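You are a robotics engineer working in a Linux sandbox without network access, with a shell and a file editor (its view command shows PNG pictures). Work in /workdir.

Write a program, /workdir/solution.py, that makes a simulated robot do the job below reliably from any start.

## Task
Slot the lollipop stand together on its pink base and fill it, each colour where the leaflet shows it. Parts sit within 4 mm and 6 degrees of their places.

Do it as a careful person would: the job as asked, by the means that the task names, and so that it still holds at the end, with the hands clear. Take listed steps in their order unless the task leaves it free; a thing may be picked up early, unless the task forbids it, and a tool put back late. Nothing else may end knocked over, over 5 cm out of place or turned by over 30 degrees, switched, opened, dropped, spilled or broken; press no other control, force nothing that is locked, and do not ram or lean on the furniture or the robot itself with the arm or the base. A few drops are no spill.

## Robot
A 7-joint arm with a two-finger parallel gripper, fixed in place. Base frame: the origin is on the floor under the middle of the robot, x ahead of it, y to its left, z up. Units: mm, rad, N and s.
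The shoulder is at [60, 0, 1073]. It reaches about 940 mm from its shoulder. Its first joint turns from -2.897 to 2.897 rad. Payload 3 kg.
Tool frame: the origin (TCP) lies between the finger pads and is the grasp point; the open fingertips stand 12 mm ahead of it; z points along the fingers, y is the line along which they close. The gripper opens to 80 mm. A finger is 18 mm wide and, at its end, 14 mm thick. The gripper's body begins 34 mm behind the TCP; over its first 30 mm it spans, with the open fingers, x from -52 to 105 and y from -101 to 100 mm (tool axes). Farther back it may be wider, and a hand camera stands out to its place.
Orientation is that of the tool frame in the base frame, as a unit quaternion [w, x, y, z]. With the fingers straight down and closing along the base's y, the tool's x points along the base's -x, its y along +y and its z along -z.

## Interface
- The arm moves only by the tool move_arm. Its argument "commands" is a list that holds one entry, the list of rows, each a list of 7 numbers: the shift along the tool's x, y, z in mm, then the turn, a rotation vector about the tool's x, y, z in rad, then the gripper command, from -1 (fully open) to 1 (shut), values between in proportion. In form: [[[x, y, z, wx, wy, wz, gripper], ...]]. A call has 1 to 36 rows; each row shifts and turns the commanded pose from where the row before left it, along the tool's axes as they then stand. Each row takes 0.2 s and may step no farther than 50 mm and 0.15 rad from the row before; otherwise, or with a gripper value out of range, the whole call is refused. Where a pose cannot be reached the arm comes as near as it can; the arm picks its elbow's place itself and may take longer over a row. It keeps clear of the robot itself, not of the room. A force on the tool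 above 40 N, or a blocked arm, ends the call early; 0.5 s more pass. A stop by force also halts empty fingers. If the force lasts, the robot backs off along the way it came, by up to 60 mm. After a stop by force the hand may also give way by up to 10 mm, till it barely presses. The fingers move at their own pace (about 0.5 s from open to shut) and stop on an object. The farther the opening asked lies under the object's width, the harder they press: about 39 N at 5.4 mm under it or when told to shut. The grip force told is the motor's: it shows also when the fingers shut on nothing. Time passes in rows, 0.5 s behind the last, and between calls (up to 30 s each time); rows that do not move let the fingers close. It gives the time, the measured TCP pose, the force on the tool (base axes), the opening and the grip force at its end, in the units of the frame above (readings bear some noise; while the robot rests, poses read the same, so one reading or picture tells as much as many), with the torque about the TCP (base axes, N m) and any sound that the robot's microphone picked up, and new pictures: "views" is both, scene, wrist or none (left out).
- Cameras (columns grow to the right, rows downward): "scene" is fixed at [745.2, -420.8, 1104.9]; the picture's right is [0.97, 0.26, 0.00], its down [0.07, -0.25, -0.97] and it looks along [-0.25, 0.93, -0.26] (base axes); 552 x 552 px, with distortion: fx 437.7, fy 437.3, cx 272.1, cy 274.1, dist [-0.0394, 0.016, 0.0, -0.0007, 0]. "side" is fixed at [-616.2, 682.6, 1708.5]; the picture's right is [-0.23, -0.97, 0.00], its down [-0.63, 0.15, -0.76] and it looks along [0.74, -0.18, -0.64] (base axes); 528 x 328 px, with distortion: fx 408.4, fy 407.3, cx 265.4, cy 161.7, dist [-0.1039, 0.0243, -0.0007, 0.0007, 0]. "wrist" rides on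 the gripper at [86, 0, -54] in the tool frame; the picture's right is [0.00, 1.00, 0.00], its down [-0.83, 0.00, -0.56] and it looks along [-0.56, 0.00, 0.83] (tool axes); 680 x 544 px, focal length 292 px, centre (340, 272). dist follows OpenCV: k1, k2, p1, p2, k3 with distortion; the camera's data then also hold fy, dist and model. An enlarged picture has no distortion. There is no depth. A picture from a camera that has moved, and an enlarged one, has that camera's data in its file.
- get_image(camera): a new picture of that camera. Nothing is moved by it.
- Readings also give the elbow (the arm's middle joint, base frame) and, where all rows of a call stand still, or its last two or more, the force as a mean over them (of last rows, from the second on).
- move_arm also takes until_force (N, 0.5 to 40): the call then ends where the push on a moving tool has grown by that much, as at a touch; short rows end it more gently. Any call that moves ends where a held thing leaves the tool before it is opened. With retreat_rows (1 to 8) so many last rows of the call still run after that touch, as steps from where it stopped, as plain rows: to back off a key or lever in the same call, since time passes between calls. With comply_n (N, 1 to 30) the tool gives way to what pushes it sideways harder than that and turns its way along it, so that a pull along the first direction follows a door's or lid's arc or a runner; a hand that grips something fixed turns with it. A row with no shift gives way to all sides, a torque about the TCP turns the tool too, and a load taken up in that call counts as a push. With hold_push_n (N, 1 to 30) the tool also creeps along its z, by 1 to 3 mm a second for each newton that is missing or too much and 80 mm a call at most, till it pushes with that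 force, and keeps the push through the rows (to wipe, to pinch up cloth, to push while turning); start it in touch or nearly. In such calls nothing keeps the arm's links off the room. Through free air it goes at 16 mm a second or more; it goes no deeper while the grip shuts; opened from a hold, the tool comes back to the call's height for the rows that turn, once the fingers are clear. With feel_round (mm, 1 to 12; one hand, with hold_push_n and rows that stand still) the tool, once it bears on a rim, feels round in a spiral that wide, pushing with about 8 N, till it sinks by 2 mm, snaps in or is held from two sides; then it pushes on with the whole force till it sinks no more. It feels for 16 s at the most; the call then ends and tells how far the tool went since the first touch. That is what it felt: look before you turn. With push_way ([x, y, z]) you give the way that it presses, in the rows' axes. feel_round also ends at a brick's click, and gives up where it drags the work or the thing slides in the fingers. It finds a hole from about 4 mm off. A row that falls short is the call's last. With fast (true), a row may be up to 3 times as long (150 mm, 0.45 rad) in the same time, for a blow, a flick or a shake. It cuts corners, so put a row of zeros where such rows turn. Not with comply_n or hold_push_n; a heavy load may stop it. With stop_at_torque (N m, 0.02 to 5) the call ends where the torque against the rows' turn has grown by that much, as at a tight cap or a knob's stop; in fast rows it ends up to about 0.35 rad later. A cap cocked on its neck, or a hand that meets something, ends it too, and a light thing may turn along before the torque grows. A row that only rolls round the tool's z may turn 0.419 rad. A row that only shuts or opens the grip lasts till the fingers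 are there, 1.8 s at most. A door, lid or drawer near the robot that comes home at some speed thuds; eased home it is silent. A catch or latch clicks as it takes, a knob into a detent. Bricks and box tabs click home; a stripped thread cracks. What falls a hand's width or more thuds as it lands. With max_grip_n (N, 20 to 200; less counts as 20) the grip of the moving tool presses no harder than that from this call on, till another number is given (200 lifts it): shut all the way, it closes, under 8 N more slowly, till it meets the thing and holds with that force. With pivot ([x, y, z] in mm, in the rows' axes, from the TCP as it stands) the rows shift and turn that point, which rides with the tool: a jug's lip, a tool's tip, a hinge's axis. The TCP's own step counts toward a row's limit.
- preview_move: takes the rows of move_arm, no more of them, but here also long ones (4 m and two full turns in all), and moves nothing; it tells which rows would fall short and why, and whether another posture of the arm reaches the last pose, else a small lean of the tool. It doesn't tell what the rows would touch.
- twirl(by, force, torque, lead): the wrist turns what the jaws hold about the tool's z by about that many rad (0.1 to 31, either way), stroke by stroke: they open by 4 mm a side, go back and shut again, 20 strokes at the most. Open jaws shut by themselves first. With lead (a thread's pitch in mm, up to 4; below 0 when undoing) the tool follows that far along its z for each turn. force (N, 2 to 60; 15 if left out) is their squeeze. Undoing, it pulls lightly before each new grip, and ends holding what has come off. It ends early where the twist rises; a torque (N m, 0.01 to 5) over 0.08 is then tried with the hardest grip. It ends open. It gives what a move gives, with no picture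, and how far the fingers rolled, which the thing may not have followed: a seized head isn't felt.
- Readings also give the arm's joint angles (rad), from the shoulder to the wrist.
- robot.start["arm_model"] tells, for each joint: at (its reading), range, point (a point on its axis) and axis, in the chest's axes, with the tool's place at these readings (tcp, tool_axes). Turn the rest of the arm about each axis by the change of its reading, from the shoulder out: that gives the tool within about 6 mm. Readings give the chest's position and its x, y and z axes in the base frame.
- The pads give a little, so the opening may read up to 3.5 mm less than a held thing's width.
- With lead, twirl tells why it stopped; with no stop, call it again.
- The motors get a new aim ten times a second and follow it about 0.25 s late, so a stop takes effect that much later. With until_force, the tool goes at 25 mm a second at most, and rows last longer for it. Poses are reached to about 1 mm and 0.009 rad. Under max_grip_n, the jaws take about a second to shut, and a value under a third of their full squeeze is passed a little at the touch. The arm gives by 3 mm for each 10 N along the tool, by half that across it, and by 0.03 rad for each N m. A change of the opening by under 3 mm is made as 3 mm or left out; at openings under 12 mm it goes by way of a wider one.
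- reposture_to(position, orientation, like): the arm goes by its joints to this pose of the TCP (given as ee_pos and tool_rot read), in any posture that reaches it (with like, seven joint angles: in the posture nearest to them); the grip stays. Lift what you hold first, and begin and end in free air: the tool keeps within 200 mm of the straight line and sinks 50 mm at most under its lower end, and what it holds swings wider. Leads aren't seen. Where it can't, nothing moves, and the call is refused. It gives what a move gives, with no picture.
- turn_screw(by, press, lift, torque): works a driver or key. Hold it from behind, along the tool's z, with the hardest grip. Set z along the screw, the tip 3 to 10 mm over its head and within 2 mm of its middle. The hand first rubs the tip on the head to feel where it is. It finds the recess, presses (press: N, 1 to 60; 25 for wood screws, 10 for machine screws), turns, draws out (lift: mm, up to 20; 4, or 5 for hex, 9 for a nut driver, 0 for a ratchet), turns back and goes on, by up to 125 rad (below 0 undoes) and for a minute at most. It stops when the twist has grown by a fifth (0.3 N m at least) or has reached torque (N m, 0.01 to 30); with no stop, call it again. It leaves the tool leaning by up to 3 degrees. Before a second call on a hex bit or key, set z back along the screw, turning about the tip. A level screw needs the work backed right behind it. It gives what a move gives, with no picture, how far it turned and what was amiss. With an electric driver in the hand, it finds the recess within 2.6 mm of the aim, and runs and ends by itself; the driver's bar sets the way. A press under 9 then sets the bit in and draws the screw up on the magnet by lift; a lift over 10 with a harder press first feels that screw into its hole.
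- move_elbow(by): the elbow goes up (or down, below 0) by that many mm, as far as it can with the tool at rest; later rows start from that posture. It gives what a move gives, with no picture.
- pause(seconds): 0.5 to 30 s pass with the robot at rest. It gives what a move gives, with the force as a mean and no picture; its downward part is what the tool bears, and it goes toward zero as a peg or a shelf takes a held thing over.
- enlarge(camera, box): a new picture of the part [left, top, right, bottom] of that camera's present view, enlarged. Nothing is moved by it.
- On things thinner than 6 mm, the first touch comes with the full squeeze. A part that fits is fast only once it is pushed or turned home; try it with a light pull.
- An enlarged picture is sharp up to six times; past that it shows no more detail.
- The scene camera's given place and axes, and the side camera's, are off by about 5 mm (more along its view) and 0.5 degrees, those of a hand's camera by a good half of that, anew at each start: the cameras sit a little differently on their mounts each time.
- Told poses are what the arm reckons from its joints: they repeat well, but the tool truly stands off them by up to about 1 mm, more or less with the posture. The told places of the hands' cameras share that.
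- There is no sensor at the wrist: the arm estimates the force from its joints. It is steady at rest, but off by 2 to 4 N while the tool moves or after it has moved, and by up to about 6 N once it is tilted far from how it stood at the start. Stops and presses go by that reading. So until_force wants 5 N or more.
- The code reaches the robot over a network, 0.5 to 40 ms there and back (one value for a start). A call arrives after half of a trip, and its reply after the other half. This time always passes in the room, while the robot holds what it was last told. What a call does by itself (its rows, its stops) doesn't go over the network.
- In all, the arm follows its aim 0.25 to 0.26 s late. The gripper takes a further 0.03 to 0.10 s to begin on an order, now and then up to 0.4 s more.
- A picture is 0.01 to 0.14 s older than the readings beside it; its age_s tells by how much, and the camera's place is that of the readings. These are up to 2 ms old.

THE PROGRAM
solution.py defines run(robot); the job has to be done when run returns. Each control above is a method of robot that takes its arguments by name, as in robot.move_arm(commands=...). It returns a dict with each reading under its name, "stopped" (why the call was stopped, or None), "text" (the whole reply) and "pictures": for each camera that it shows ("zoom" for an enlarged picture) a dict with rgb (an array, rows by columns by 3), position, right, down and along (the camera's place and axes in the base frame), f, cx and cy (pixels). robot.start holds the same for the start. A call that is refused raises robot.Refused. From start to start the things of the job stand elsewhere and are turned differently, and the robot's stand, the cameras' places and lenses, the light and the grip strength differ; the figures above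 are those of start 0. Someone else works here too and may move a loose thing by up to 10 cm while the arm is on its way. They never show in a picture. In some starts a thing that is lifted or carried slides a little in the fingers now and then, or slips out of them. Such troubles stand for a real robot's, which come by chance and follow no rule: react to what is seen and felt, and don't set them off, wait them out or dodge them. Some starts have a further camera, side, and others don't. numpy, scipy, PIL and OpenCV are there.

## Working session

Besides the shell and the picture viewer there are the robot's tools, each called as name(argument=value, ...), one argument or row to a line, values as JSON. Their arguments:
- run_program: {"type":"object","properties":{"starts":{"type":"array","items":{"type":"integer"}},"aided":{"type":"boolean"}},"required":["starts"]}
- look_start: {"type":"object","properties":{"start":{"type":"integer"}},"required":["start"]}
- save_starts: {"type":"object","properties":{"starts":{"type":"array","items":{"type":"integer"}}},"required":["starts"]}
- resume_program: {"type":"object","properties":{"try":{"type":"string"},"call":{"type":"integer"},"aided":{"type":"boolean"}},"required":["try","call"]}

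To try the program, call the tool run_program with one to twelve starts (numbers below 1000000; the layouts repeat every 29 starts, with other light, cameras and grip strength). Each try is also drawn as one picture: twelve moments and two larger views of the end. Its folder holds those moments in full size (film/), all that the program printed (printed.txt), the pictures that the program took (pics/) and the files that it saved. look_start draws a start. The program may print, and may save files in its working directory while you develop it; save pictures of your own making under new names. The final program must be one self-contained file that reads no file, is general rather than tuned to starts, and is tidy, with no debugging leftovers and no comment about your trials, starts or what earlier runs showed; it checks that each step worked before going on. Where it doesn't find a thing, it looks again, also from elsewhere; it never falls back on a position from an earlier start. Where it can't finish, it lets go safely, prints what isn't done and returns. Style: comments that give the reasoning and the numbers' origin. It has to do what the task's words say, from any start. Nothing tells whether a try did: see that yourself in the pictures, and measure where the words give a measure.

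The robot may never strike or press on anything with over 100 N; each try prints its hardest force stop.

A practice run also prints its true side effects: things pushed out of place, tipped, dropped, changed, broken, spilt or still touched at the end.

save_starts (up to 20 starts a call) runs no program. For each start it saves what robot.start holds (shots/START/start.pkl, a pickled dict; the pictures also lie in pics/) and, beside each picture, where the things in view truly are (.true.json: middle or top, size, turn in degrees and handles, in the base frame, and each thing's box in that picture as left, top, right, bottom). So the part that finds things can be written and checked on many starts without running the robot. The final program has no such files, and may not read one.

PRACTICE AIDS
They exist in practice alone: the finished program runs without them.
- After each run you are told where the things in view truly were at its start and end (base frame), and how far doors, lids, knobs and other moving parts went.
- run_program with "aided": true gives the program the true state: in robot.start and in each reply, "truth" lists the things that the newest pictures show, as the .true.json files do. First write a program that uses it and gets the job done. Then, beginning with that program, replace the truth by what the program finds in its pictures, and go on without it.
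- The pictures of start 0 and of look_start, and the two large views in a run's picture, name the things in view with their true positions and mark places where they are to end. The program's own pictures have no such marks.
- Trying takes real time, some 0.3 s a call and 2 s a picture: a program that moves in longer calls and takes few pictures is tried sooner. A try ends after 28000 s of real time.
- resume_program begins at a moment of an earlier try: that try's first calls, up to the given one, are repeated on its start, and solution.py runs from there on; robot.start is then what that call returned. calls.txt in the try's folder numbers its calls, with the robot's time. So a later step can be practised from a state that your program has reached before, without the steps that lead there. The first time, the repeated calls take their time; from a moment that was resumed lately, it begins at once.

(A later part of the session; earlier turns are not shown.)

```bash
cd /workdir && cat src/i_job.py
```

```text
# ---------------------------------------------------------------------------------------------------------------------
# The job
# ---------------------------------------------------------------------------------------------------------------------

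TOUCH = 9.0  # N; the force reading is off by up to 4 N on the move
AWKWARD = 4.5  # a dearer grip than this is so cramped that the thing is better laid elsewhere first
PATIENCE = 30  # steps without a further place being filled


class Job:
    def __init__(self, robot):
        self.arm, self.scene, self.stand = Arm(robot), Scene(), None
        self.held, self.hold = None, None  # the thing in the hand and its pose in the tool frame
        self.sag = 0  # how much lower than that it may hang
        self.pick, self.origin = None, None  # how and from what pose it was taken
        self.to_blame = []  # the posture to blame if something now goes wrong
        self.trouble = None  # the last Retry, until things have been looked at again
        self.unseen = []  # the places that the last inspection could not judge
        self.way_is_clear = self.approved = False

    def planner(self, but=(), also=()):
        things = [thing for thing in (*self.scene.things, *also) if thing not in (*but, self.held)]
        return Planner(self.arm.kinematics, self.scene, things)

    @property
    def base(self):
        return self.scene.all(BASE)[0]

    def loose(self, shape):
        return [thing for thing in self.scene.all(shape) if thing not in self.stand.things]

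    def lost(self, thing, why):
        """Forgets a thing whose place is no longer known, and gives the Retry that has it looked for."""
        self.scene.things.remove(thing)
        return Retry(f"the {thing.shape.name} {why}")

    # Moving ----------------------------------------------------------------------------------------------------------

    def check_hold(self):
        if self.held:
            self.held.pose = self.arm.tool @ self.hold
            if self.arm.opening < 0.4 * self.pick.width:
                thing, self.held = self.held, None
                raise self.lost(thing, "has slipped out")

    def move(self, goal, **options):
        self.arm.move(goal, **options)
        self.check_hold()

    def travel(self, posture):
        balls = hand_balls(round(self.arm.opening))
        if self.held:
            load = self.held.shape.balls
            sagging = inv(self.arm.tool) @ raised(self.held.pose, -self.sag)
            balls = np.vstack([balls, np.c_[carry(sagging, load[:, :3]), load[:, 3]]])
        self.to_blame, planner = [posture], self.planner()
        for leg in planner.route(self.arm.posture, posture, balls, bool(self.held)):
            self.arm.swing_through(leg)
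            if not self.arm.stopped and (self.arm.short or np.abs(self.arm.posture - leg[-1]).max() > 0.35):
                self.arm.reposture(leg[-1], planner.headroom(self.arm.posture, leg[-1], balls))
            self.check_hold()
            if self.arm.short:
                raise Retry("the arm was stopped on its way")

    # Looking ---------------------------------------------------------------------------------------------------------

    def look_down(self, point, yaw=0, tilt=0.1):
        """A list of one view of a point, or of none. It is taken from over shoulder height, above all on a table."""
        shoulder, planner = self.arm.kinematics.shoulder, self.planner()
        out = (point - shoulder) * [1, 1, 0]
        for radius in np.arange(np.clip(norm(out), 520, 850), 400, -40):
            tool = (shift(shoulder + radius * unit(out) + 30 * Z) @ turn((heading(out) + yaw * DEG) * Z)
                    @ shift((330 * tilt - 150) * X) @ turn(tilt * Y) @ DOWN)  # the point is then in mid picture
            reach = planner.for_arm(planner.for_hand(backed(tool, -STAND_OFF), 66, 0))
            if reach.cost < AWKWARD:
                with contextlib.suppress(NoWay):
                    self.travel(reach.empty)
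                    self.to_blame = []
                    return [self.arm.look()]
        return []

    def look_round(self, point):
        """Views of a point from the left, from above and from the right."""
        return self.look_down(point, -80, 0.2) + self.look_down(point, 0, 0.5) + self.look_down(point, 80, 0.2)

    def beside(self, point, degrees, radius=600):
        """A point at a handy distance from the shoulder, that much further round it."""
        shoulder = self.arm.kinematics.shoulder
        return shoulder + radius * level(heading(point - shoulder) + degrees * DEG)

    def find_base(self):
        """Looks round for the base, first where the room camera sees pink. Learns the camera's place and the table."""
        overview, first = View(self.arm.picture("scene"), Camera()), self.arm.tool[:3, 3]
        for _, middle, _ in blobs(overview, "pink", 7)[:1]:
            first = overview.at_height(middle, self.arm.kinematics.shoulder[2] - 300)  # at about a table's height
        for aside in (0, 30, -30, 60, -60, 90, -90, 120, -120):
            for eye, direction in base_rays(self.arm.balance_white(self.look_down(self.beside(first, aside)))):
                middle = eye + 400 * direction / max(-direction[2], 0.3)
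                views = [view for aside in (-50, -25, 0, 25) for view in self.look_down(self.beside(middle, aside))]
                views = self.arm.balance_white(views + self.look_round(middle))
                rays = base_rays(views)
                middle = meeting_point(rays) if len(rays) > 1 else middle
                for top in Plan(views, middle, 200, middle[2]).matches(["pink"], rectangle(236, 156),
                                                                       rectangle(276, 196))[:1]:
                    base = Thing(BASE, raised(top, -BASE_HEIGHT))
                    for _ in range(2):
                        fit = calibrate(self.arm.camera, base, views)
                        base.pose = fit.pose
                    if fit.good:
                        self.scene.things, self.scene.table_height = [base], base.pose[2, 3]
                        self.scene.table_outline = Plan(views, middle, 900, base.pose[2, 3]).table_outline()
                        return views
                    self.arm.camera.offset = np.eye(4)
        raise Stuck("the pink base was not found")

    def complete_scene(self, views):
        """Finds what is not known yet, looking from further places for as long as something is missing."""
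        self.scene.find_missing(views)
        for aside, radius in ((-25, 700), (20, 700), (-50, 600), (0, 500), (45, 600), (0, 850)):
            if not self.scene.missing():
                break
            views = views[-3:] + self.look_round(self.beside(self.base.middle, aside, radius))
            self.scene.find_missing(views)

    def survey(self):
        self.arm.set_fingers(80)
        views = self.find_base()
        self.complete_scene(views)
        for leaflet in self.scene.all(LEAFLET):
            rows = read_leaflet(leaflet, views) or read_leaflet(leaflet, self.look_round(carry(leaflet.pose, 150 * X)))
            if rows:
                self.choose_front(rows)
                self.stand = Stand(self.base, rows)
                return
        raise Stuck("the leaflet could not be read")

    def choose_front(self, rows):
        """The base is the same both ways round. The stand faces the arm or the lollipops, unless it is cramped so."""
        sweets = [thing.middle for thing in self.scene.things if isinstance(thing.shape, Lollipop)]
        front = unit(self.arm.kinematics.shoulder - self.base.middle)
        front += sum(0.1 * unit(sweet - self.base.middle) for sweet in sweets)
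        parts = [thing for thing in self.scene.things if isinstance(thing.shape, Part)]

        def cost(pose):
            stand = Stand(Thing(BASE, pose), rows)
            return 2.5 * (pose[:3, 1] @ front > 0) + max(
                self.planner(parts, stand.coming(place)).ease_of(place.shape, stand.due(place))
                for place in stand.places if isinstance(place.shape, Lollipop))

        self.base.pose = min(alike_poses(BASE, self.base.pose), key=cost)

    def look_again(self):
        """Forgets whatever is no longer where it was, and finds it anew."""
        self.arm.set_fingers(80)
        views = self.trouble.views + self.look_round(self.arm.tool[:3, 3])
        if not self.stand.fit(views, self.scene):
            views += self.look_round(self.base.middle)
            self.stand.find(views, self.scene)
        for thing in [thing for thing in self.scene.things if thing not in self.stand.things]:
            fit = fit_things([thing], views, 2, 0.02, boxes_of(self.scene.things, [thing]))
            if self.scene.gone(thing, thing.pose, views) or (fit.samples > 60 and not fit.good):
                self.scene.things.remove(thing)
            elif fit.support > 0.7 and apart(fit.pose, thing.pose)[0] > 5:  # more than such far views err by
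                thing.pose = fit.pose
        for place in self.stand.empty()[:1]:  # a part that slipped out may have fallen into its place
            if place.shape.name in self.scene.missing():
                place.thing = Thing(place.shape, self.stand.due(place))
                if (self.stand.sits(place, views, self.scene)
                        and self.stand.sits(place, self.look_round(self.base.middle), self.scene)):
                    self.scene.things.append(place.thing)
                else:
                    place.thing = None
        self.complete_scene(views)
        self.trouble, self.way_is_clear = None, False

    def fit_stand(self, views):
        if not self.stand.fit(views, self.scene):
            raise Retry("the stand is not where it was")

    def fit_held(self, view, just_taken=False):
        """Measures the thing's pose in the hand, if it is seen. It can slide and pivot along the pads, not across."""
        shape, tool, screens = self.held.shape, self.arm.tool, boxes_of(self.scene.things, [self.held])
        by_ball = self.pick.width == BALL_WIDTH  # a ball turns every way, but cannot go far and still be held
        turns, views = np.array([0.04] * 3 if by_ball else [0.01, 0.03, 0.01]), [view]

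        def fit_from(pose, doubt):
            along = 2 * (min(doubt, 0.75) if by_ball else doubt)
            deeper = 0.1 * along if shape is CARD and view in views else along  # edge on, it shows little of its depth
            return fit_things([Thing(shape, pose)], views, (along, 1, deeper), turns * doubt, screens, tool)

        fit = fit_from(self.held.pose, 1 if just_taken else 0.15)
        if fit.support < 0.7 and shape is CARD:
            corner = min(carry(self.held.pose, shape.balls[:, :3]), key=lambda point: view.project(point)[1])
            views = self.arm.look_closely(view, [corner, tool[:3, 3]])
            fit = fit_from(self.held.pose, 0.5)
        if fit.support < 0.7 and not (by_ball and self.hold[0, 2] > 0.3):  # a stick that points away shows too little
            down = unit(carry(turn(-turn_of(tool)), -Z) * [1, 0, 1])
            slides, pivots, twists = (((0, 5), range(-54, 55, 18), (0, -14, 14)) if by_ball
                                      else (range(0, 41, 4), range(-30, 31, 3), (0,)))
            guesses = np.array([tool @ shift(slide * down) @ turn(pivot * DEG * Y) @ turn(twist * DEG * Z) @ self.hold
                                for slide in slides for pivot in pivots for twist in twists])
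            if not by_ball:
                filled = colour_share(views, carry_each(guesses, shape.inside), shape.colour, [])
                guesses = [*guesses[len(pivots) // 2::len(pivots)], *guesses[np.argsort(-filled)[:24:2]]]
            fits = [fit_from(self.held.pose, 1)] + [fit_from(fit_from(pose, 3).pose, 1) for pose in guesses]
            least = max(0.7, fit.support + 0.15) if fit.good else 0.55  # hiding edges must not pass for seeing them
            fit = max((other for other in fits if other.good and other.support > least and other.seen > fit.seen + 5),
                      key=lambda other: other.support + other.closeness, default=fit)
        if fit.good and by_ball:  # how far off its tip is has to be told from sizes, so a pixel's error counts
            views = self.arm.look_closely(view, carry(fit.pose, [BALL_RADIUS * Z, -STICK_END * Z]))
            fit = max(fit_from(fit.pose, 0.5), fit, key=lambda other: other.good and other.support > 0.55)
        if fit.good:
            self.held.pose, self.hold = fit.pose, inv(tool) @ fit.pose
        seen = fit.good or fit.share > 0.6  # most of its edges, though not all that a measurement needs
        self.sag = shape.sag if seen else 60
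        return seen

    # Taking and leaving ----------------------------------------------------------------------------------------------

    def approach(self, thing, reach):
        self.arm.set_fingers(reach.gap)
        self.travel(reach.empty)
        tool = reach.tool
        for distance in (20, 0):  # it may be moved at any time, so it is looked at before each leg
            view = self.arm.look()
            fit = self.scene.locate(thing, [view], (2.5, 2.5, 0.7), (0.015, 0.015, 0.04))
            if fit.support < 0.7:
                fit = max(fit, self.scene.locate(thing, [view], 4, 0.08), key=lambda fit: fit.closeness * fit.good)
            change = fit.pose @ inv(thing.pose)
            seen = fit.good and (fit.support > 0.85 or not self.scene.gone(thing, fit.pose, [view]))
            thing.pose = fit.pose if seen else thing.pose
            if not seen or apart(change @ tool, tool)[0] > 7:  # farther than the room that a grip is planned with
                self.move(backed(tool))
                raise Retry(f"the {thing.shape.name} is not where it was", view)
            tool = shift(carry(change, tool[:3, 3])) @ turn(turn_of(change) * Z) @ shift(-tool[:3, 3]) @ tool
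            self.move(backed(tool, distance), step=5, until_force=TOUCH)
            if apart(self.arm.tool, backed(tool, distance))[0] > 4:
                self.move(backed(tool))
                raise Retry(f"something is in the way to the {thing.shape.name}")

    def take(self, thing, pick):
        self.approach(thing, pick)
        self.arm.set_fingers(0)
        if abs(self.arm.opening - pick.width) > min(4, 0.6 * pick.width):
            self.arm.set_fingers(pick.gap)
            self.move(backed(self.arm.aim))
            raise Retry(f"the fingers missed the {thing.shape.name}")
        self.held, self.hold, self.pick, self.origin = thing, inv(self.arm.tool) @ thing.pose, pick, thing.pose
        self.move(raised(self.arm.aim, pick.rise), step=8)
        gripped = inv(self.hold)[:3, 3]
        self.fit_held(self.arm.look(), just_taken=True)
        if norm(carry(self.hold, gripped)) > (4 if thing.shape is CARD else 9):
            self.leave_at(self.origin @ inv(self.hold), pick.gap)
            raise Retry(f"the {thing.shape.name} has slid in the fingers")
< truncated lines 255-287 >
... thing.shape in (SIDE, CARD) else itertools.islice(self.planner().free_spots(thing), 40)
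        for spot in itertools.chain(spots, (spot for _, spot in free), [self.origin]):
            drop, _ = self.bring_over(spot)
            if drop:
                return self.leave_at(nearest_alike(thing.shape, spot, thing.pose) @ inv(self.hold), drop.gap)
        self.travel(self.pick.laden)
        self.leave_at(self.pick.tool, self.pick.gap)
        raise self.lost(thing, "has turned in the fingers")

    # Slotting in -----------------------------------------------------------------------------------------------------

    def misfit(self, goal):
        """How far each foot of the held thing is from its place."""
        return carry(self.held.pose, self.held.shape.feet) - carry(goal, self.held.shape.feet)

    def goal_of(self, place):
        return nearest_alike(place.shape, self.stand.opening(place), self.held.pose)

    def sight(self):
        """Measures the held thing and the stand in one picture, so that the camera's errors cancel."""
        view = self.arm.look()
        if not self.fit_held(view):
            raise Retry(f"the {self.held.shape.name} is not seen in the hand")
        if self.held.shape is not SIDE:  # a side this low hides its slot, so the measurement from higher up stands
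            self.fit_stand([view])

    def hover(self, place, aside):
        """Brings the feet just over their place. The hand turns only in steps of half a degree, so that comes first."""
        lift = shift(aside * np.cross(Z, self.arm.tool[:3, 1]) + (place.shape.entry + 4) * Z)
        for _ in range(3):
            self.move(lift @ self.goal_of(place) @ inv(self.hold), step=8)
            self.sight()
            above = lift @ self.goal_of(place)
            uneven = np.ptp(self.misfit(above), axis=0).max()
            if uneven < 1.5 and np.all(np.less(apart(self.held.pose, above), (5, 1.5 * DEG))):
                break
        for _ in range(3):
            off = self.misfit(above).mean(0)
            if np.all(np.abs(off) < [0.55, 0.55, 1.5]):
                break
            self.move(shift(-off) @ self.arm.aim, step=5)

    def lower(self, place):
        """Goes down until something is felt, and tells how high over its place each foot then is."""
        self.move(raised(self.arm.aim, -self.misfit(self.goal_of(place))[:, 2].mean() - 6), step=2, until_force=TOUCH)
        self.sight()
        return self.misfit(self.goal_of(place))[:, 2]

    def seat(self, place):
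        drop, view = self.bring_over(self.stand.due(place))
        if not drop:
            raise Retry(f"the grip does not suit the {place.name}")
        self.fit_stand([view])
        for aside in (0, 1, -1, 2, -2):  # along the line of sight, where a picture tells least
            self.hover(place, aside * place.shape.play)
            heights = self.lower(place)
            if -4 < heights.max() < place.shape.home:
                break
            self.move(raised(self.arm.aim, place.shape.entry + 4 - heights.min()))
        else:
            self.move(raised(self.arm.aim, drop.rise - place.shape.entry))
            raise Retry(f"the {place.name} does not go in")
        tool = raised(self.arm.tool, 0.3)
        if isinstance(place.shape, Lollipop):  # let go upright, it would topple at random
            pivot = shift((self.held.pose @ FULCRUM)[:3, 3])
            leaning = (self.base.pose @ turn(FORWARD_LEAN * X))[:3, 2]
            tool = pivot @ swing(self.held.pose[:3, 2], leaning) @ inv(pivot) @ tool
        self.move(tool, step=2)
        place.thing = self.held
        self.release(drop.gap)
        place.thing.pose = nearest_alike(place.shape, place.thing.pose, self.stand.due(place))
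        self.check_seat(place)

    def check_seat(self, place):
        views = [self.arm.look()]
        if not (self.stand.fit(views, self.scene) and self.stand.sits(place, views, self.scene)):
            self.inspect()

    def straighten_lollipop(self, place):
        """Rolls a lollipop along its row to the middle of its hole, between fingers that close to just its width.
        Only one that also has to be tipped to the front is gripped, since letting go of a grip can knock it over."""
        planner, along, lean = self.planner([place.thing]), self.base.pose[:3, 0], self.stand.lean(place)
        angle = FORWARD_LEAN + FULL_LEAN * lean[1] / max(3, *np.abs(lean))  # a ball 3 mm off has fallen against a wall
        pivot = self.stand.opening(place) @ FULCRUM
        tipping, width, reaches = pivot @ turn(max(0, angle) * X) @ inv(pivot), BALL_WIDTH + abs(lean[0]), []
        for tool in tools_round(place.thing.pose[:3, 3] - lean[0] / 2 * along, heading(along), range(0, 61, 12)):
            for roll in range(-30, 31, 15):  # slanting fingers also press the ball down: a last resort for a far hole
                grip = backed(tool @ turn(roll * DEG * X), BALL_AHEAD)
                askew = 1 - abs(grip[:3, 1] @ along)
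                if askew < 0.15:
                    cost = 10 * askew + abs(roll) / 4 + planner.for_hand(tipping @ grip, width, 0).cost
                    reaches.append(planner.for_arm(planner.for_hand(grip, width, 0, cost), self.arm.posture))
        reach = cheapest(reaches)[0]
        if reach.cost >= IMPOSSIBLE:
            return
        self.arm.set_fingers(reach.gap)
        self.travel(reach.empty)
        self.fit_stand([self.arm.look()])
        self.move(reach.tool, step=5, until_force=TOUCH)
        lean[0] *= -0.15  # a little past the middle, since the tip stays behind in its corner
        ball = self.stand.opening(place)[:3, 3] + self.base.pose[:3, :2] @ lean
        self.move(self.arm.aim @ shift(carry(inv(self.arm.tool), ball) * Y), step=2)
        if angle > 0:
            self.arm.set_fingers(0)
            self.move(tipping @ self.arm.aim, step=1.5, until_force=TOUCH)
        self.arm.set_fingers((self.arm.opening if angle > 0 else 2 * BALL_RADIUS) + 0.3)
        self.arm.set_fingers(reach.gap - 4)
        self.move(backed(tipping @ reach.tool), step=8)
        self.check_seat(place)

    def straighten_side(self, place):
        """Stands a side up between the fingers. They stop 2 mm short of it, since letting go of a grip can tip it."""
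        due, planner, reaches = self.stand.due(place), self.planner(), []
        for angle, roll, lean in itertools.product((0, 180), range(-30, 31, 15), range(-48, 49, 16)):
            slant = np.sin(abs(roll) * DEG)  # a far side is reached only with the fingers slanting across it
            pads = (due @ shift(POST_X, 0, SIDE_HEIGHT - 11 - 12 * slant) @ turn(angle * DEG * Z) @ DOWN
                    @ turn(roll * DEG * X) @ turn(lean * DEG * Y))
            reach = planner.for_hand(backed(pads, 3), 30 + 50 * slant, 0, (lean / 30) ** 2 + 6 * slant)
            reaches.append(planner.for_arm(reach, self.arm.posture))
        reach = cheapest(reaches)[0]
        if reach.cost >= IMPOSSIBLE:
            return
        self.arm.set_fingers(reach.gap)
        self.travel(reach.empty)
        self.move(reach.tool, step=5, until_force=TOUCH)
        x, y, z = np.abs(due[:3, 1] @ reach.tool[:3, :3])
        self.arm.set_fingers((10 + 18 * (x + z)) / y)  # leaves 10 mm between the nearest corners of the 18 mm pads
        self.arm.robot.pause(seconds=1)
        self.arm.set_fingers(reach.gap)
        self.move(backed(reach.tool))
        self.fit_stand([self.arm.look()])

    def straighten_frame(self, place):
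        """Once the card joins the sides, they lean as one. The shut fingers push the card's end back to its place."""
        card = self.stand.due(self.stand.card)
        out = card[:3, 0] * np.sign(place.thing.pose[:3, 2] @ card[:3, 0])
        corner, planner = carry(card, CARD_HEIGHT * Z) + 108 * out, self.planner()
        reaches = []
        for angle, roll, lean in itertools.product((0, 180), range(-45, 46, 15), range(0, 46, 15)):
            face = shift(corner + 25 * out) @ turn(heading(out) * Z) @ turn(lean * DEG * Y) @ turn(roll * DEG * X)
            tool = face @ shift(9 * X) @ turn(angle * DEG * Z) @ DOWN  # 25 mm out is twice as far as the card can lean
            reaches.append(planner.for_arm(planner.for_hand(tool, 0, 0, (roll / 30) ** 2 + (lean / 30) ** 2),
                                           self.arm.posture))
        reach = cheapest(reaches)[0]
        if reach.cost < IMPOSSIBLE:
            self.arm.set_fingers(0)
            self.travel(reach.empty)
            for tool in (reach.tool, shift(-24 * out) @ reach.tool, reach.tool):
                self.move(tool, step=2.5, until_force=TOUCH)
            self.move(backed(reach.tool))
            self.inspect()

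    # The steps -------------------------------------------------------------------------------------------------------

    def push_out(self, thing):
        """Slides or rolls a lollipop away from what keeps the fingers off it, if that can be done."""
        reach, stroke = self.planner([thing]).pushing(thing)
        if reach.cost < IMPOSSIBLE:
            self.approach(thing, reach)
            self.move(shift(stroke) @ self.arm.aim, step=2.5, until_force=TOUCH)
            self.move(shift(-3 * unit(stroke)) @ self.arm.aim)
            self.move(backed(self.arm.aim))
            raise self.lost(thing, "had to be pushed into the open")

    def lay_elsewhere(self, thing, place):
        """Lays a thing where it can be taken when its place's turn has come. False if no way to do so is found."""
        planner = self.planner([thing])
        picks = cheapest(map(planner.for_arm, planner.picks(thing, grips_to_shift(thing))))[:12] or [Reach()]
        if picks[0].cost > AWKWARD + 1 and isinstance(thing.shape, Lollipop) and place.pushes_left:
            place.pushes_left -= 1
            self.push_out(thing)
        pick, spot = planner.shifting(thing, picks, self.stand.due(place),
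                                      self.planner([thing], self.stand.coming(place)))
        if spot is not None:
            self.take(thing, pick)
            self.put_down(spot)
        return spot is not None

    def clear_the_way(self):
        """Goes through the job in thought. What the growing stand would put out of reach is laid elsewhere now."""
        used = []
        for place in self.stand.empty():
            goal, coming = self.stand.due(place), self.stand.coming(place)
            costs = {thing: self.planner([thing, *used], coming).fitting(thing, goal).cost
                     for thing in self.loose(place.shape) if thing not in used}
            for thing in sorted(costs, key=costs.get)[:1]:
                used.append(thing)
                if costs[thing] > AWKWARD:
                    self.lay_elsewhere(thing, place)
        self.way_is_clear = True

    def fill(self, place):
        picks = {thing: self.planner([thing]).fitting(thing, self.stand.due(place))
                 for thing in self.loose(place.shape)}
        thing = min(picks, key=lambda thing: picks[thing].cost, default=None)
        if picks and picks[thing].cost < IMPOSSIBLE:
            self.take(thing, picks[thing])
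            self.seat(place)
        elif not any(self.lay_elsewhere(thing, place) for thing in picks):
            why = f"the {place.shape.name} cannot be {'reached' if picks else 'found'}"
            if place.searches_left:
                place.searches_left -= 1
                for thing in picks:  # it may only have been seen wrongly
                    self.scene.things.remove(thing)
                raise Retry(why)
            self.stand.put_off(place, why)

    def inspect(self):
        """Looks at the stand from all round. A part that bears others sits right if they do."""
        self.arm.set_fingers(80)
        views = self.look_round(self.base.middle)
        self.fit_stand(views)
        filled, self.unseen = [place for place in self.stand.places if place.thing], []
        for place in [place for place in filled if not any(place in other.bearers for other in filled)]:
            sits = self.stand.sits(place, views, self.scene)
            if sits is None:  # from further in front, the card hides less
                in_front = place.thing.middle - 80 * self.base.pose[:3, 1]
                sits = self.stand.sits(place, views + self.look_round(in_front), self.scene)
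            if sits is None:
                self.unseen.append(place)
            elif not sits:
                place.thing = None
                raise Retry(f"the {place.name} does not sit right", *views)

    def step(self):
        if self.held:
            self.put_down()
        elif not self.stand:
            self.survey()
        elif self.trouble:
            self.look_again()
        elif self.stand.to_straighten():
            place = self.stand.to_straighten()[0]
            place.nudges_left -= 1
            if place.shape is not SIDE:
                self.straighten_lollipop(place)
            elif self.stand.card.thing:
                self.straighten_frame(place)
            else:
                self.straighten_side(place)
        elif not self.way_is_clear:
            self.clear_the_way()
        elif self.stand.empty():
            self.fill(self.stand.empty()[0])
        else:
            self.inspect()
            self.approved = not self.stand.to_straighten()

    def do(self):
        fewest, steps = np.inf, 0
        while not self.approved:
            try:
                self.step()
            except Retry as trouble:
                print("Trying again:", trouble)
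                self.trouble = trouble
                self.arm.kinematics.failed += self.to_blame
            steps += 1
            if self.stand and len(self.stand.empty()) < fewest:
                fewest, steps, self.arm.kinematics.failed = len(self.stand.empty()), 0, []
            if steps > PATIENCE:
                raise Stuck("the same step keeps failing")

    def let_go(self):
        """Sets down what is held, by touch where it is if there is no better way, and takes the hand clear."""
        with contextlib.suppress(Retry, Stuck):
            if self.held:
                self.put_down()
        with contextlib.suppress(Retry):
            if self.held:
                lowest = carry(self.held.pose, self.held.shape.balls[:, :3])[:, 2].min()
                self.move(raised(self.arm.aim, self.scene.table_height - lowest), step=5, until_force=TOUCH)
                self.release(self.pick.gap)


def run(robot):
    job = Job(robot)
    try:
        job.do()
    except (Stuck, robot.Refused) as trouble:
        job.let_go()
        print("Not finished:", trouble)
    for place in job.stand.places if job.stand else ():
        if not place.thing:
            print(f"The {place.name} is not in place.")
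        elif place in job.unseen:
            print(f"The {place.name} could not be checked.")
        elif job.stand.leans(place):
            print(f"The {place.name} may lean too far.")
```

```bash
cd /workdir && sed -n 253,292p src/i_job.py; cat src/e_finding.py | sed -n 120,290p
```

```text
            self.leave_at(self.origin @ inv(self.hold), pick.gap)
            raise Retry(f"the {thing.shape.name} has slid in the fingers")

    def release(self, gap):
        self.held.pose, self.held = self.arm.tool @ self.hold, None
        self.arm.set_fingers(self.arm.opening + 0.3)  # takes the squeeze off before the pads part from it
        self.arm.set_fingers(gap)
        self.move(backed(self.arm.aim), step=8)

    def bring_over(self, pose):
        """Carries the held thing to above a pose, and sets the hand anew if it slides. Gives the reach and a view."""
        shape, goals = self.held.shape, alike_poses(self.held.shape, pose)
        for _ in range(4):
            feet = carry(self.hold, shape.feet)
            drop = self.planner().delivery(shape, self.hold, self.pick.width, goals, self.arm.posture)
            if drop.cost >= IMPOSSIBLE:
                break
            self.travel(drop.laden)
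            view = self.arm.look()
            self.fit_held(view)
            if norm(carry(self.hold, shape.feet) - feet, axis=1).max() < 8:
                return drop, view
        return None, None

    def leave_at(self, tool, gap):
        """Goes down towards a pose of the hand until the held thing is borne, and lets go."""
        self.move(raised(tool, max(0, self.arm.tool[2, 3] - tool[2, 3])))
        self.move(raised(tool, -30), step=2.5, until_force=TOUCH)
        self.move(raised(self.arm.tool, 0.3))  # takes the strain off it
        self.release(gap)

    def put_down(self, *spots):
        """Sets the held thing down: at a given spot if that can be done, else at a free one or where it came from."""
        thing = self.held
        free = () if thing.shape in (SIDE, CARD) else itertools.islice(self.planner().free_spots(thing), 40)
        for spot in itertools.chain(spots, (spot for _, spot in free), [self.origin]):
            drop, _ = self.bring_over(spot)
            if drop:
                return self.leave_at(nearest_alike(thing.shape, spot, thing.pose) @ inv(self.hold), drop.gap)
        self.travel(self.pick.laden)
                filled = colour_share(views, carry(fit.pose, shape.inside)[None], shape.colour, screens)[0]
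                scored += [(fit.support + filled, fit)] if fit.good else []
        for score, fit in sorted(scored, key=lambda entry: -entry[0]):
            if score > shape.least_score and len(self.all(shape)) < count and self.possible(Thing(shape, fit.pose)):
                again = self.locate(Thing(shape, fit.pose), views, shifts, turns)
                self.things.append(Thing(shape, max(fit, again, key=lambda fit: fit.support).pose))

    def plan(self, views, height):
        low, high = self.table_outline.min(0)[0], self.table_outline.max(0)[0]
        return Plan(views, (low + high) / 2, (high - low).max() / 2, self.table_height + height)

    def find_slabs(self, shape, colours, views, count):
        """Things that stand flat on the table and are oblong from above. Close views are left out: they can disagree
        with the far ones by 3 mm, which is many pixels to them."""
        views = [view for view in views if view.pose[2, 3] > self.table_height + 300]
        if views and len(self.all(shape)) < count:
            length, width, height = 2 * shape.boxes[0][1]
            tops = self.plan(views, height).matches(colours, rectangle(length, width),
                                                    rectangle(length + 40, width + 40))
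            self.add_best(shape, [top @ shift(-height * Z) for top in tops], views, (6, 6, 0.5),
                          (0.003, 0.003, 0.05), count)

    def find_fallen(self, shape, views, count):
        """A rail that has dropped may lie aslant on other things. Poses are drawn at random about each patch of its
        colour, and then ever closer about those that have the colour within them and not round them."""
        if len(self.all(shape)) >= count:
            return
        random, screens, half = np.random.default_rng(0), boxes_of(self.things), shape.boxes[0][1]
        known = boxes_of(thing for thing in self.things if thing.shape.colour == shape.colour)
        inside = np.array([[x, y, 0] for x in np.linspace(-0.95, 0.95, 9) for y in (-0.5, 0.5)]) * half
        outside = np.vstack([inside * [1, 4, 1], np.outer([-1.15, -1.1, 1.1, 1.15], half * X)])
        rays = [(view, view.at_height(middle, self.table_height + np.arange(10, 130, 10)))
                for view in views for area, middle, _ in blobs(view, shape.colour) if area > 300]
        seeds = [ray for view, ray in rays if self.from_edge(ray[0]) > 0 and view.shows(ray[:1], known)[0]]
        if not seeds:
            return
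        best, spread = np.pad(np.vstack(seeds), ((0, 0), (0, 2))), np.array([15, 15, 8, 3, 0.3])
        for size in (6000, 2000, 1000, 1000):
            drawn = random.choice(best, size) + spread * random.normal(size=(size, 5))
            poses = np.array([shift(place) for place in drawn[:, :3]])
            poses[:, :3, :3] = about(2, drawn[:, 3]) @ about(1, drawn[:, 4])
            within, beyond = (colour_share(views, carry_each(poses, points), shape.colour, screens)
                              for points in (inside, outside))
            order = np.argsort(beyond - within)
            best, spread = drawn[order[:40]], 0.7 * np.minimum(spread, [15, 15, 8, 0.2, 0.2])
        guesses = [rolled(poses[index] @ shift(-half * Z), k / 3) for k, index in enumerate(order[:18])]
        self.add_best(shape, guesses, views, 5, 0.1, count)

    def find_leaflet(self, views):
        """Only the sheet's foot lies in the table's plane: it is a white band with the table before it."""
        if not self.all(LEAFLET):
            feet = self.plan(views, 0).matches(["white"], rectangle(420, 30, 15), rectangle(480, 50, -5), True)
            self.add_best(LEAFLET, feet[:3], views, (10, 10, 1), (0.015, 0.015, 0.04), 1)

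    def find_racked(self, shape, views, count):
        """Panels in the holder: slides the shape along each groove, either way round, to where its colour is."""
        for holder in self.all(HOLDER) if len(self.all(shape)) < count else []:
            inside = shape.balls[shape.balls[:, 2] > 25, :3]
            high = shape.edges[(shape.edges[:, 2] > 45) & (shape.edges[:, 10] > 0.5)]
            outside = (high[:, :3] + 10 * high[:, 6:9]) * [1, 0, 1]
            guesses = []
            for groove in GROOVE_YS:
                poses = [holder.pose @ shift(x, groove, GROOVE_FLOOR) @ turn(angle * Z)
                         for x in range(-70, 71, 4) for angle in ((0, np.pi) if shape is SIDE else (0,))]
                within, beyond = (colour_share(views, carry_each(poses, points), shape.colour, boxes_of(self.all(CARD)))
                                  for points in (inside, outside))
                best = np.argmax(within - 0.5 * beyond)
                if within[best] > 0.08:  # views from straight above show little of a panel's face
                    guesses.append(poses[best])
            self.add_best(shape, guesses, views, (3, 3, 1), (0.035, 0.035, 0.02), count)

    def find_lollipops(self, colour, views, count):
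        """Follows the ray through each patch of the colour to the height at which the other views show it too."""
        shape, screens, balls = LOLLIPOPS[colour], boxes_of(self.things), []
        if len(self.all(shape)) >= count:
            return
        known = boxes_of(self.all(shape))
        rises = np.r_[BALL_RADIUS:190:3]
        for view in views:
            for area, middle, _ in blobs(view, colour, 5)[:12]:
                centres = view.at_height(middle, self.table_height + rises)
                sizes = np.pi * (view.focal * BALL_RADIUS / carry(inv(view.pose), centres)[:, 2]) ** 2
                likely = (area > 0.3 * sizes) & (area < 5 * sizes) & view.shows(centres, screens)
                likely &= room_round(centres[:, None], np.zeros(1), screens) > 8
                likely &= view.shows(centres[:1], known)  # else the patch is that of a lollipop already found
                if likely.any() and self.from_edge(centres[likely][-1]) > -150:
                    share = colour_share(views, centres[:, None] + shape.inside, colour, screens) * likely
                    share -= rises / 1500  # of heights that fit alike, the lowest is the likeliest
                    if share.max() > 0.3:
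                        balls.append((share.max(), centres[np.argmax(share)]))
        centres = []
        for _, centre in sorted(balls, key=lambda ball: -ball[0]):
            if all(norm(centre - other) > 15 for other in centres) and self.from_edge(centre) > -30:
                centres.append(centre)
        guesses = [shift(centre - 3 * way) @ swing(-Z, way)  # the wrapper's frill draws the patch towards the stick
                   for centre in centres[:6] for way in self.stick_ways(centre, views)]
        self.add_best(shape, guesses, views, 3, 0.1, count)

    def stick_ways(self, centre, views):
        """The likeliest directions of a ball's stick: those of a white line that is brighter than its two flanks."""
        ways = np.array([np.cos(dip) * level(angle) - np.sin(dip) * Z for dip in np.arange(-57, 91, 6) * DEG
                         for angle in np.arange(0, 360, 3 / max(np.cos(dip), 0.05)) * DEG])
        ways = ways[centre[2] + STICK_END * ways[:, 2] > self.table_height - 12]
        points = centre + ways[:, None] * np.linspace(STICK_START + 4, STICK_END - 4, 10)[:, None]
        total, seen = np.zeros(len(ways)), np.zeros(len(ways))
        for view in views:
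            pixels, shown = view.project(points), view.shows(points, boxes_of(self.things))
            flank = unit(pixels[:, -1:] - pixels[:, :1])[..., ::-1] * [1, -1] * (
                7 * view.focal / norm(centre - view.pose[:3, 3]))
            white = [view.sample(pixels + aside * flank).min(2) for aside in (-1, -0.25, 0, 0.25, 1)]
            ridge = np.max(white[1:4], 0) - np.maximum(white[0], white[4])
            total, seen = total + (np.clip(ridge, -0.02, 0.15) * shown).sum(1), seen + shown.sum(1)
        scores, chosen = total / (seen + 0.2 * seen.max() + 1), []
        for index in np.argsort(-scores)[:200]:
            if scores[index] > 0.4 * scores.max() and all(ways[index] @ way < np.cos(20 * DEG) for way in chosen):
                chosen.append(ways[index])
        return chosen[:3]

    def find_missing(self, views):
        """Large things come first, since they hide smaller ones and bear prints that look like them."""
        self.find_leaflet(views)
        self.find_slabs(HOLDER, ["wood", "blue"], views, 1)
        self.find_slabs(BLOCK, ["wood"], views, 1)
        self.find_racked(CARD, views, 1)
        self.find_racked(SIDE, views, 2)
        self.find_slabs(RAIL, ["white"], views, 2)
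        self.find_fallen(RAIL, views, 2)
        for colour in FLAVOURS:
            self.find_lollipops(colour, views, 2)


def colour_share(views, points, colour, screens):
    """For each set of points (sets, points, 3), the share of their sightings that have the colour."""
    total, seen = np.zeros(len(points)), np.zeros(len(points))
    for view in views:
        shown = view.shows(points, screens)
        total += (likeness(view.sample(view.project(points)), colour) * shown).sum(1)
        seen += shown.sum(1)
    return total / (seen + 0.5 * points.shape[1])  # a glimpse of a few points proves little


def lacks_holes(pose, views, screens):
    """Whether a rail is seen to be plain where its holes would be. They are a quarter darker at the least."""
    holes, faces = (carry(pose, np.array([[[x + dx, dy, RAIL_HEIGHT] for dx in steps for dy in (-2, 0, 2)]
                                          for x in HOLE_XS])) for steps in ((-4, -2, 0, 2, 4), (-14, -11, 11, 14)))
    shades = [0]
    for view in views:
        if unit(carry(inv(pose), view.pose[:3, 3]))[2] > 0.25:
            hole, face = (view.sample(view.project(points)).mean(2).min(1) for points in (holes, faces))
            shades.extend((hole / (face + 1e-3))[view.shows(holes, screens).all(1)])
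    return np.median(shades) > 0.9


def read_leaflet(leaflet, views):
    """The colours of the back and the front row, from the left, or None if the views do not show them clearly.

    The leaflet's last panel shows the stand from above, card at the top, with the balls at these places on the page.
    """
    spots = np.array([[[x + dx, 0, z + dz] for dx in (-2, 0, 2) for dz in (-2, 0, 2)]
                      for z in (67, 48) for x in (130, 151.5, 173)])
    grids = [carry(leaflet.pose @ SHEET, spots + [dx, 0, dz]) for dx in range(-6, 7, 3) for dz in range(-6, 7, 3)]
    shares = max((np.array([colour_share(views, grid, colour, []) for colour in FLAVOURS]) for grid in grids),
                 key=lambda shares: shares.max(0).sum())
    colours, (_, second, first) = [FLAVOURS[k] for k in shares.argmax(0)], np.sort(shares, 0)
    if np.all(first > 2 * second + 0.1) and sorted(colours) == sorted(2 * FLAVOURS):
        return colours[:3], colours[3:]
    return None
```

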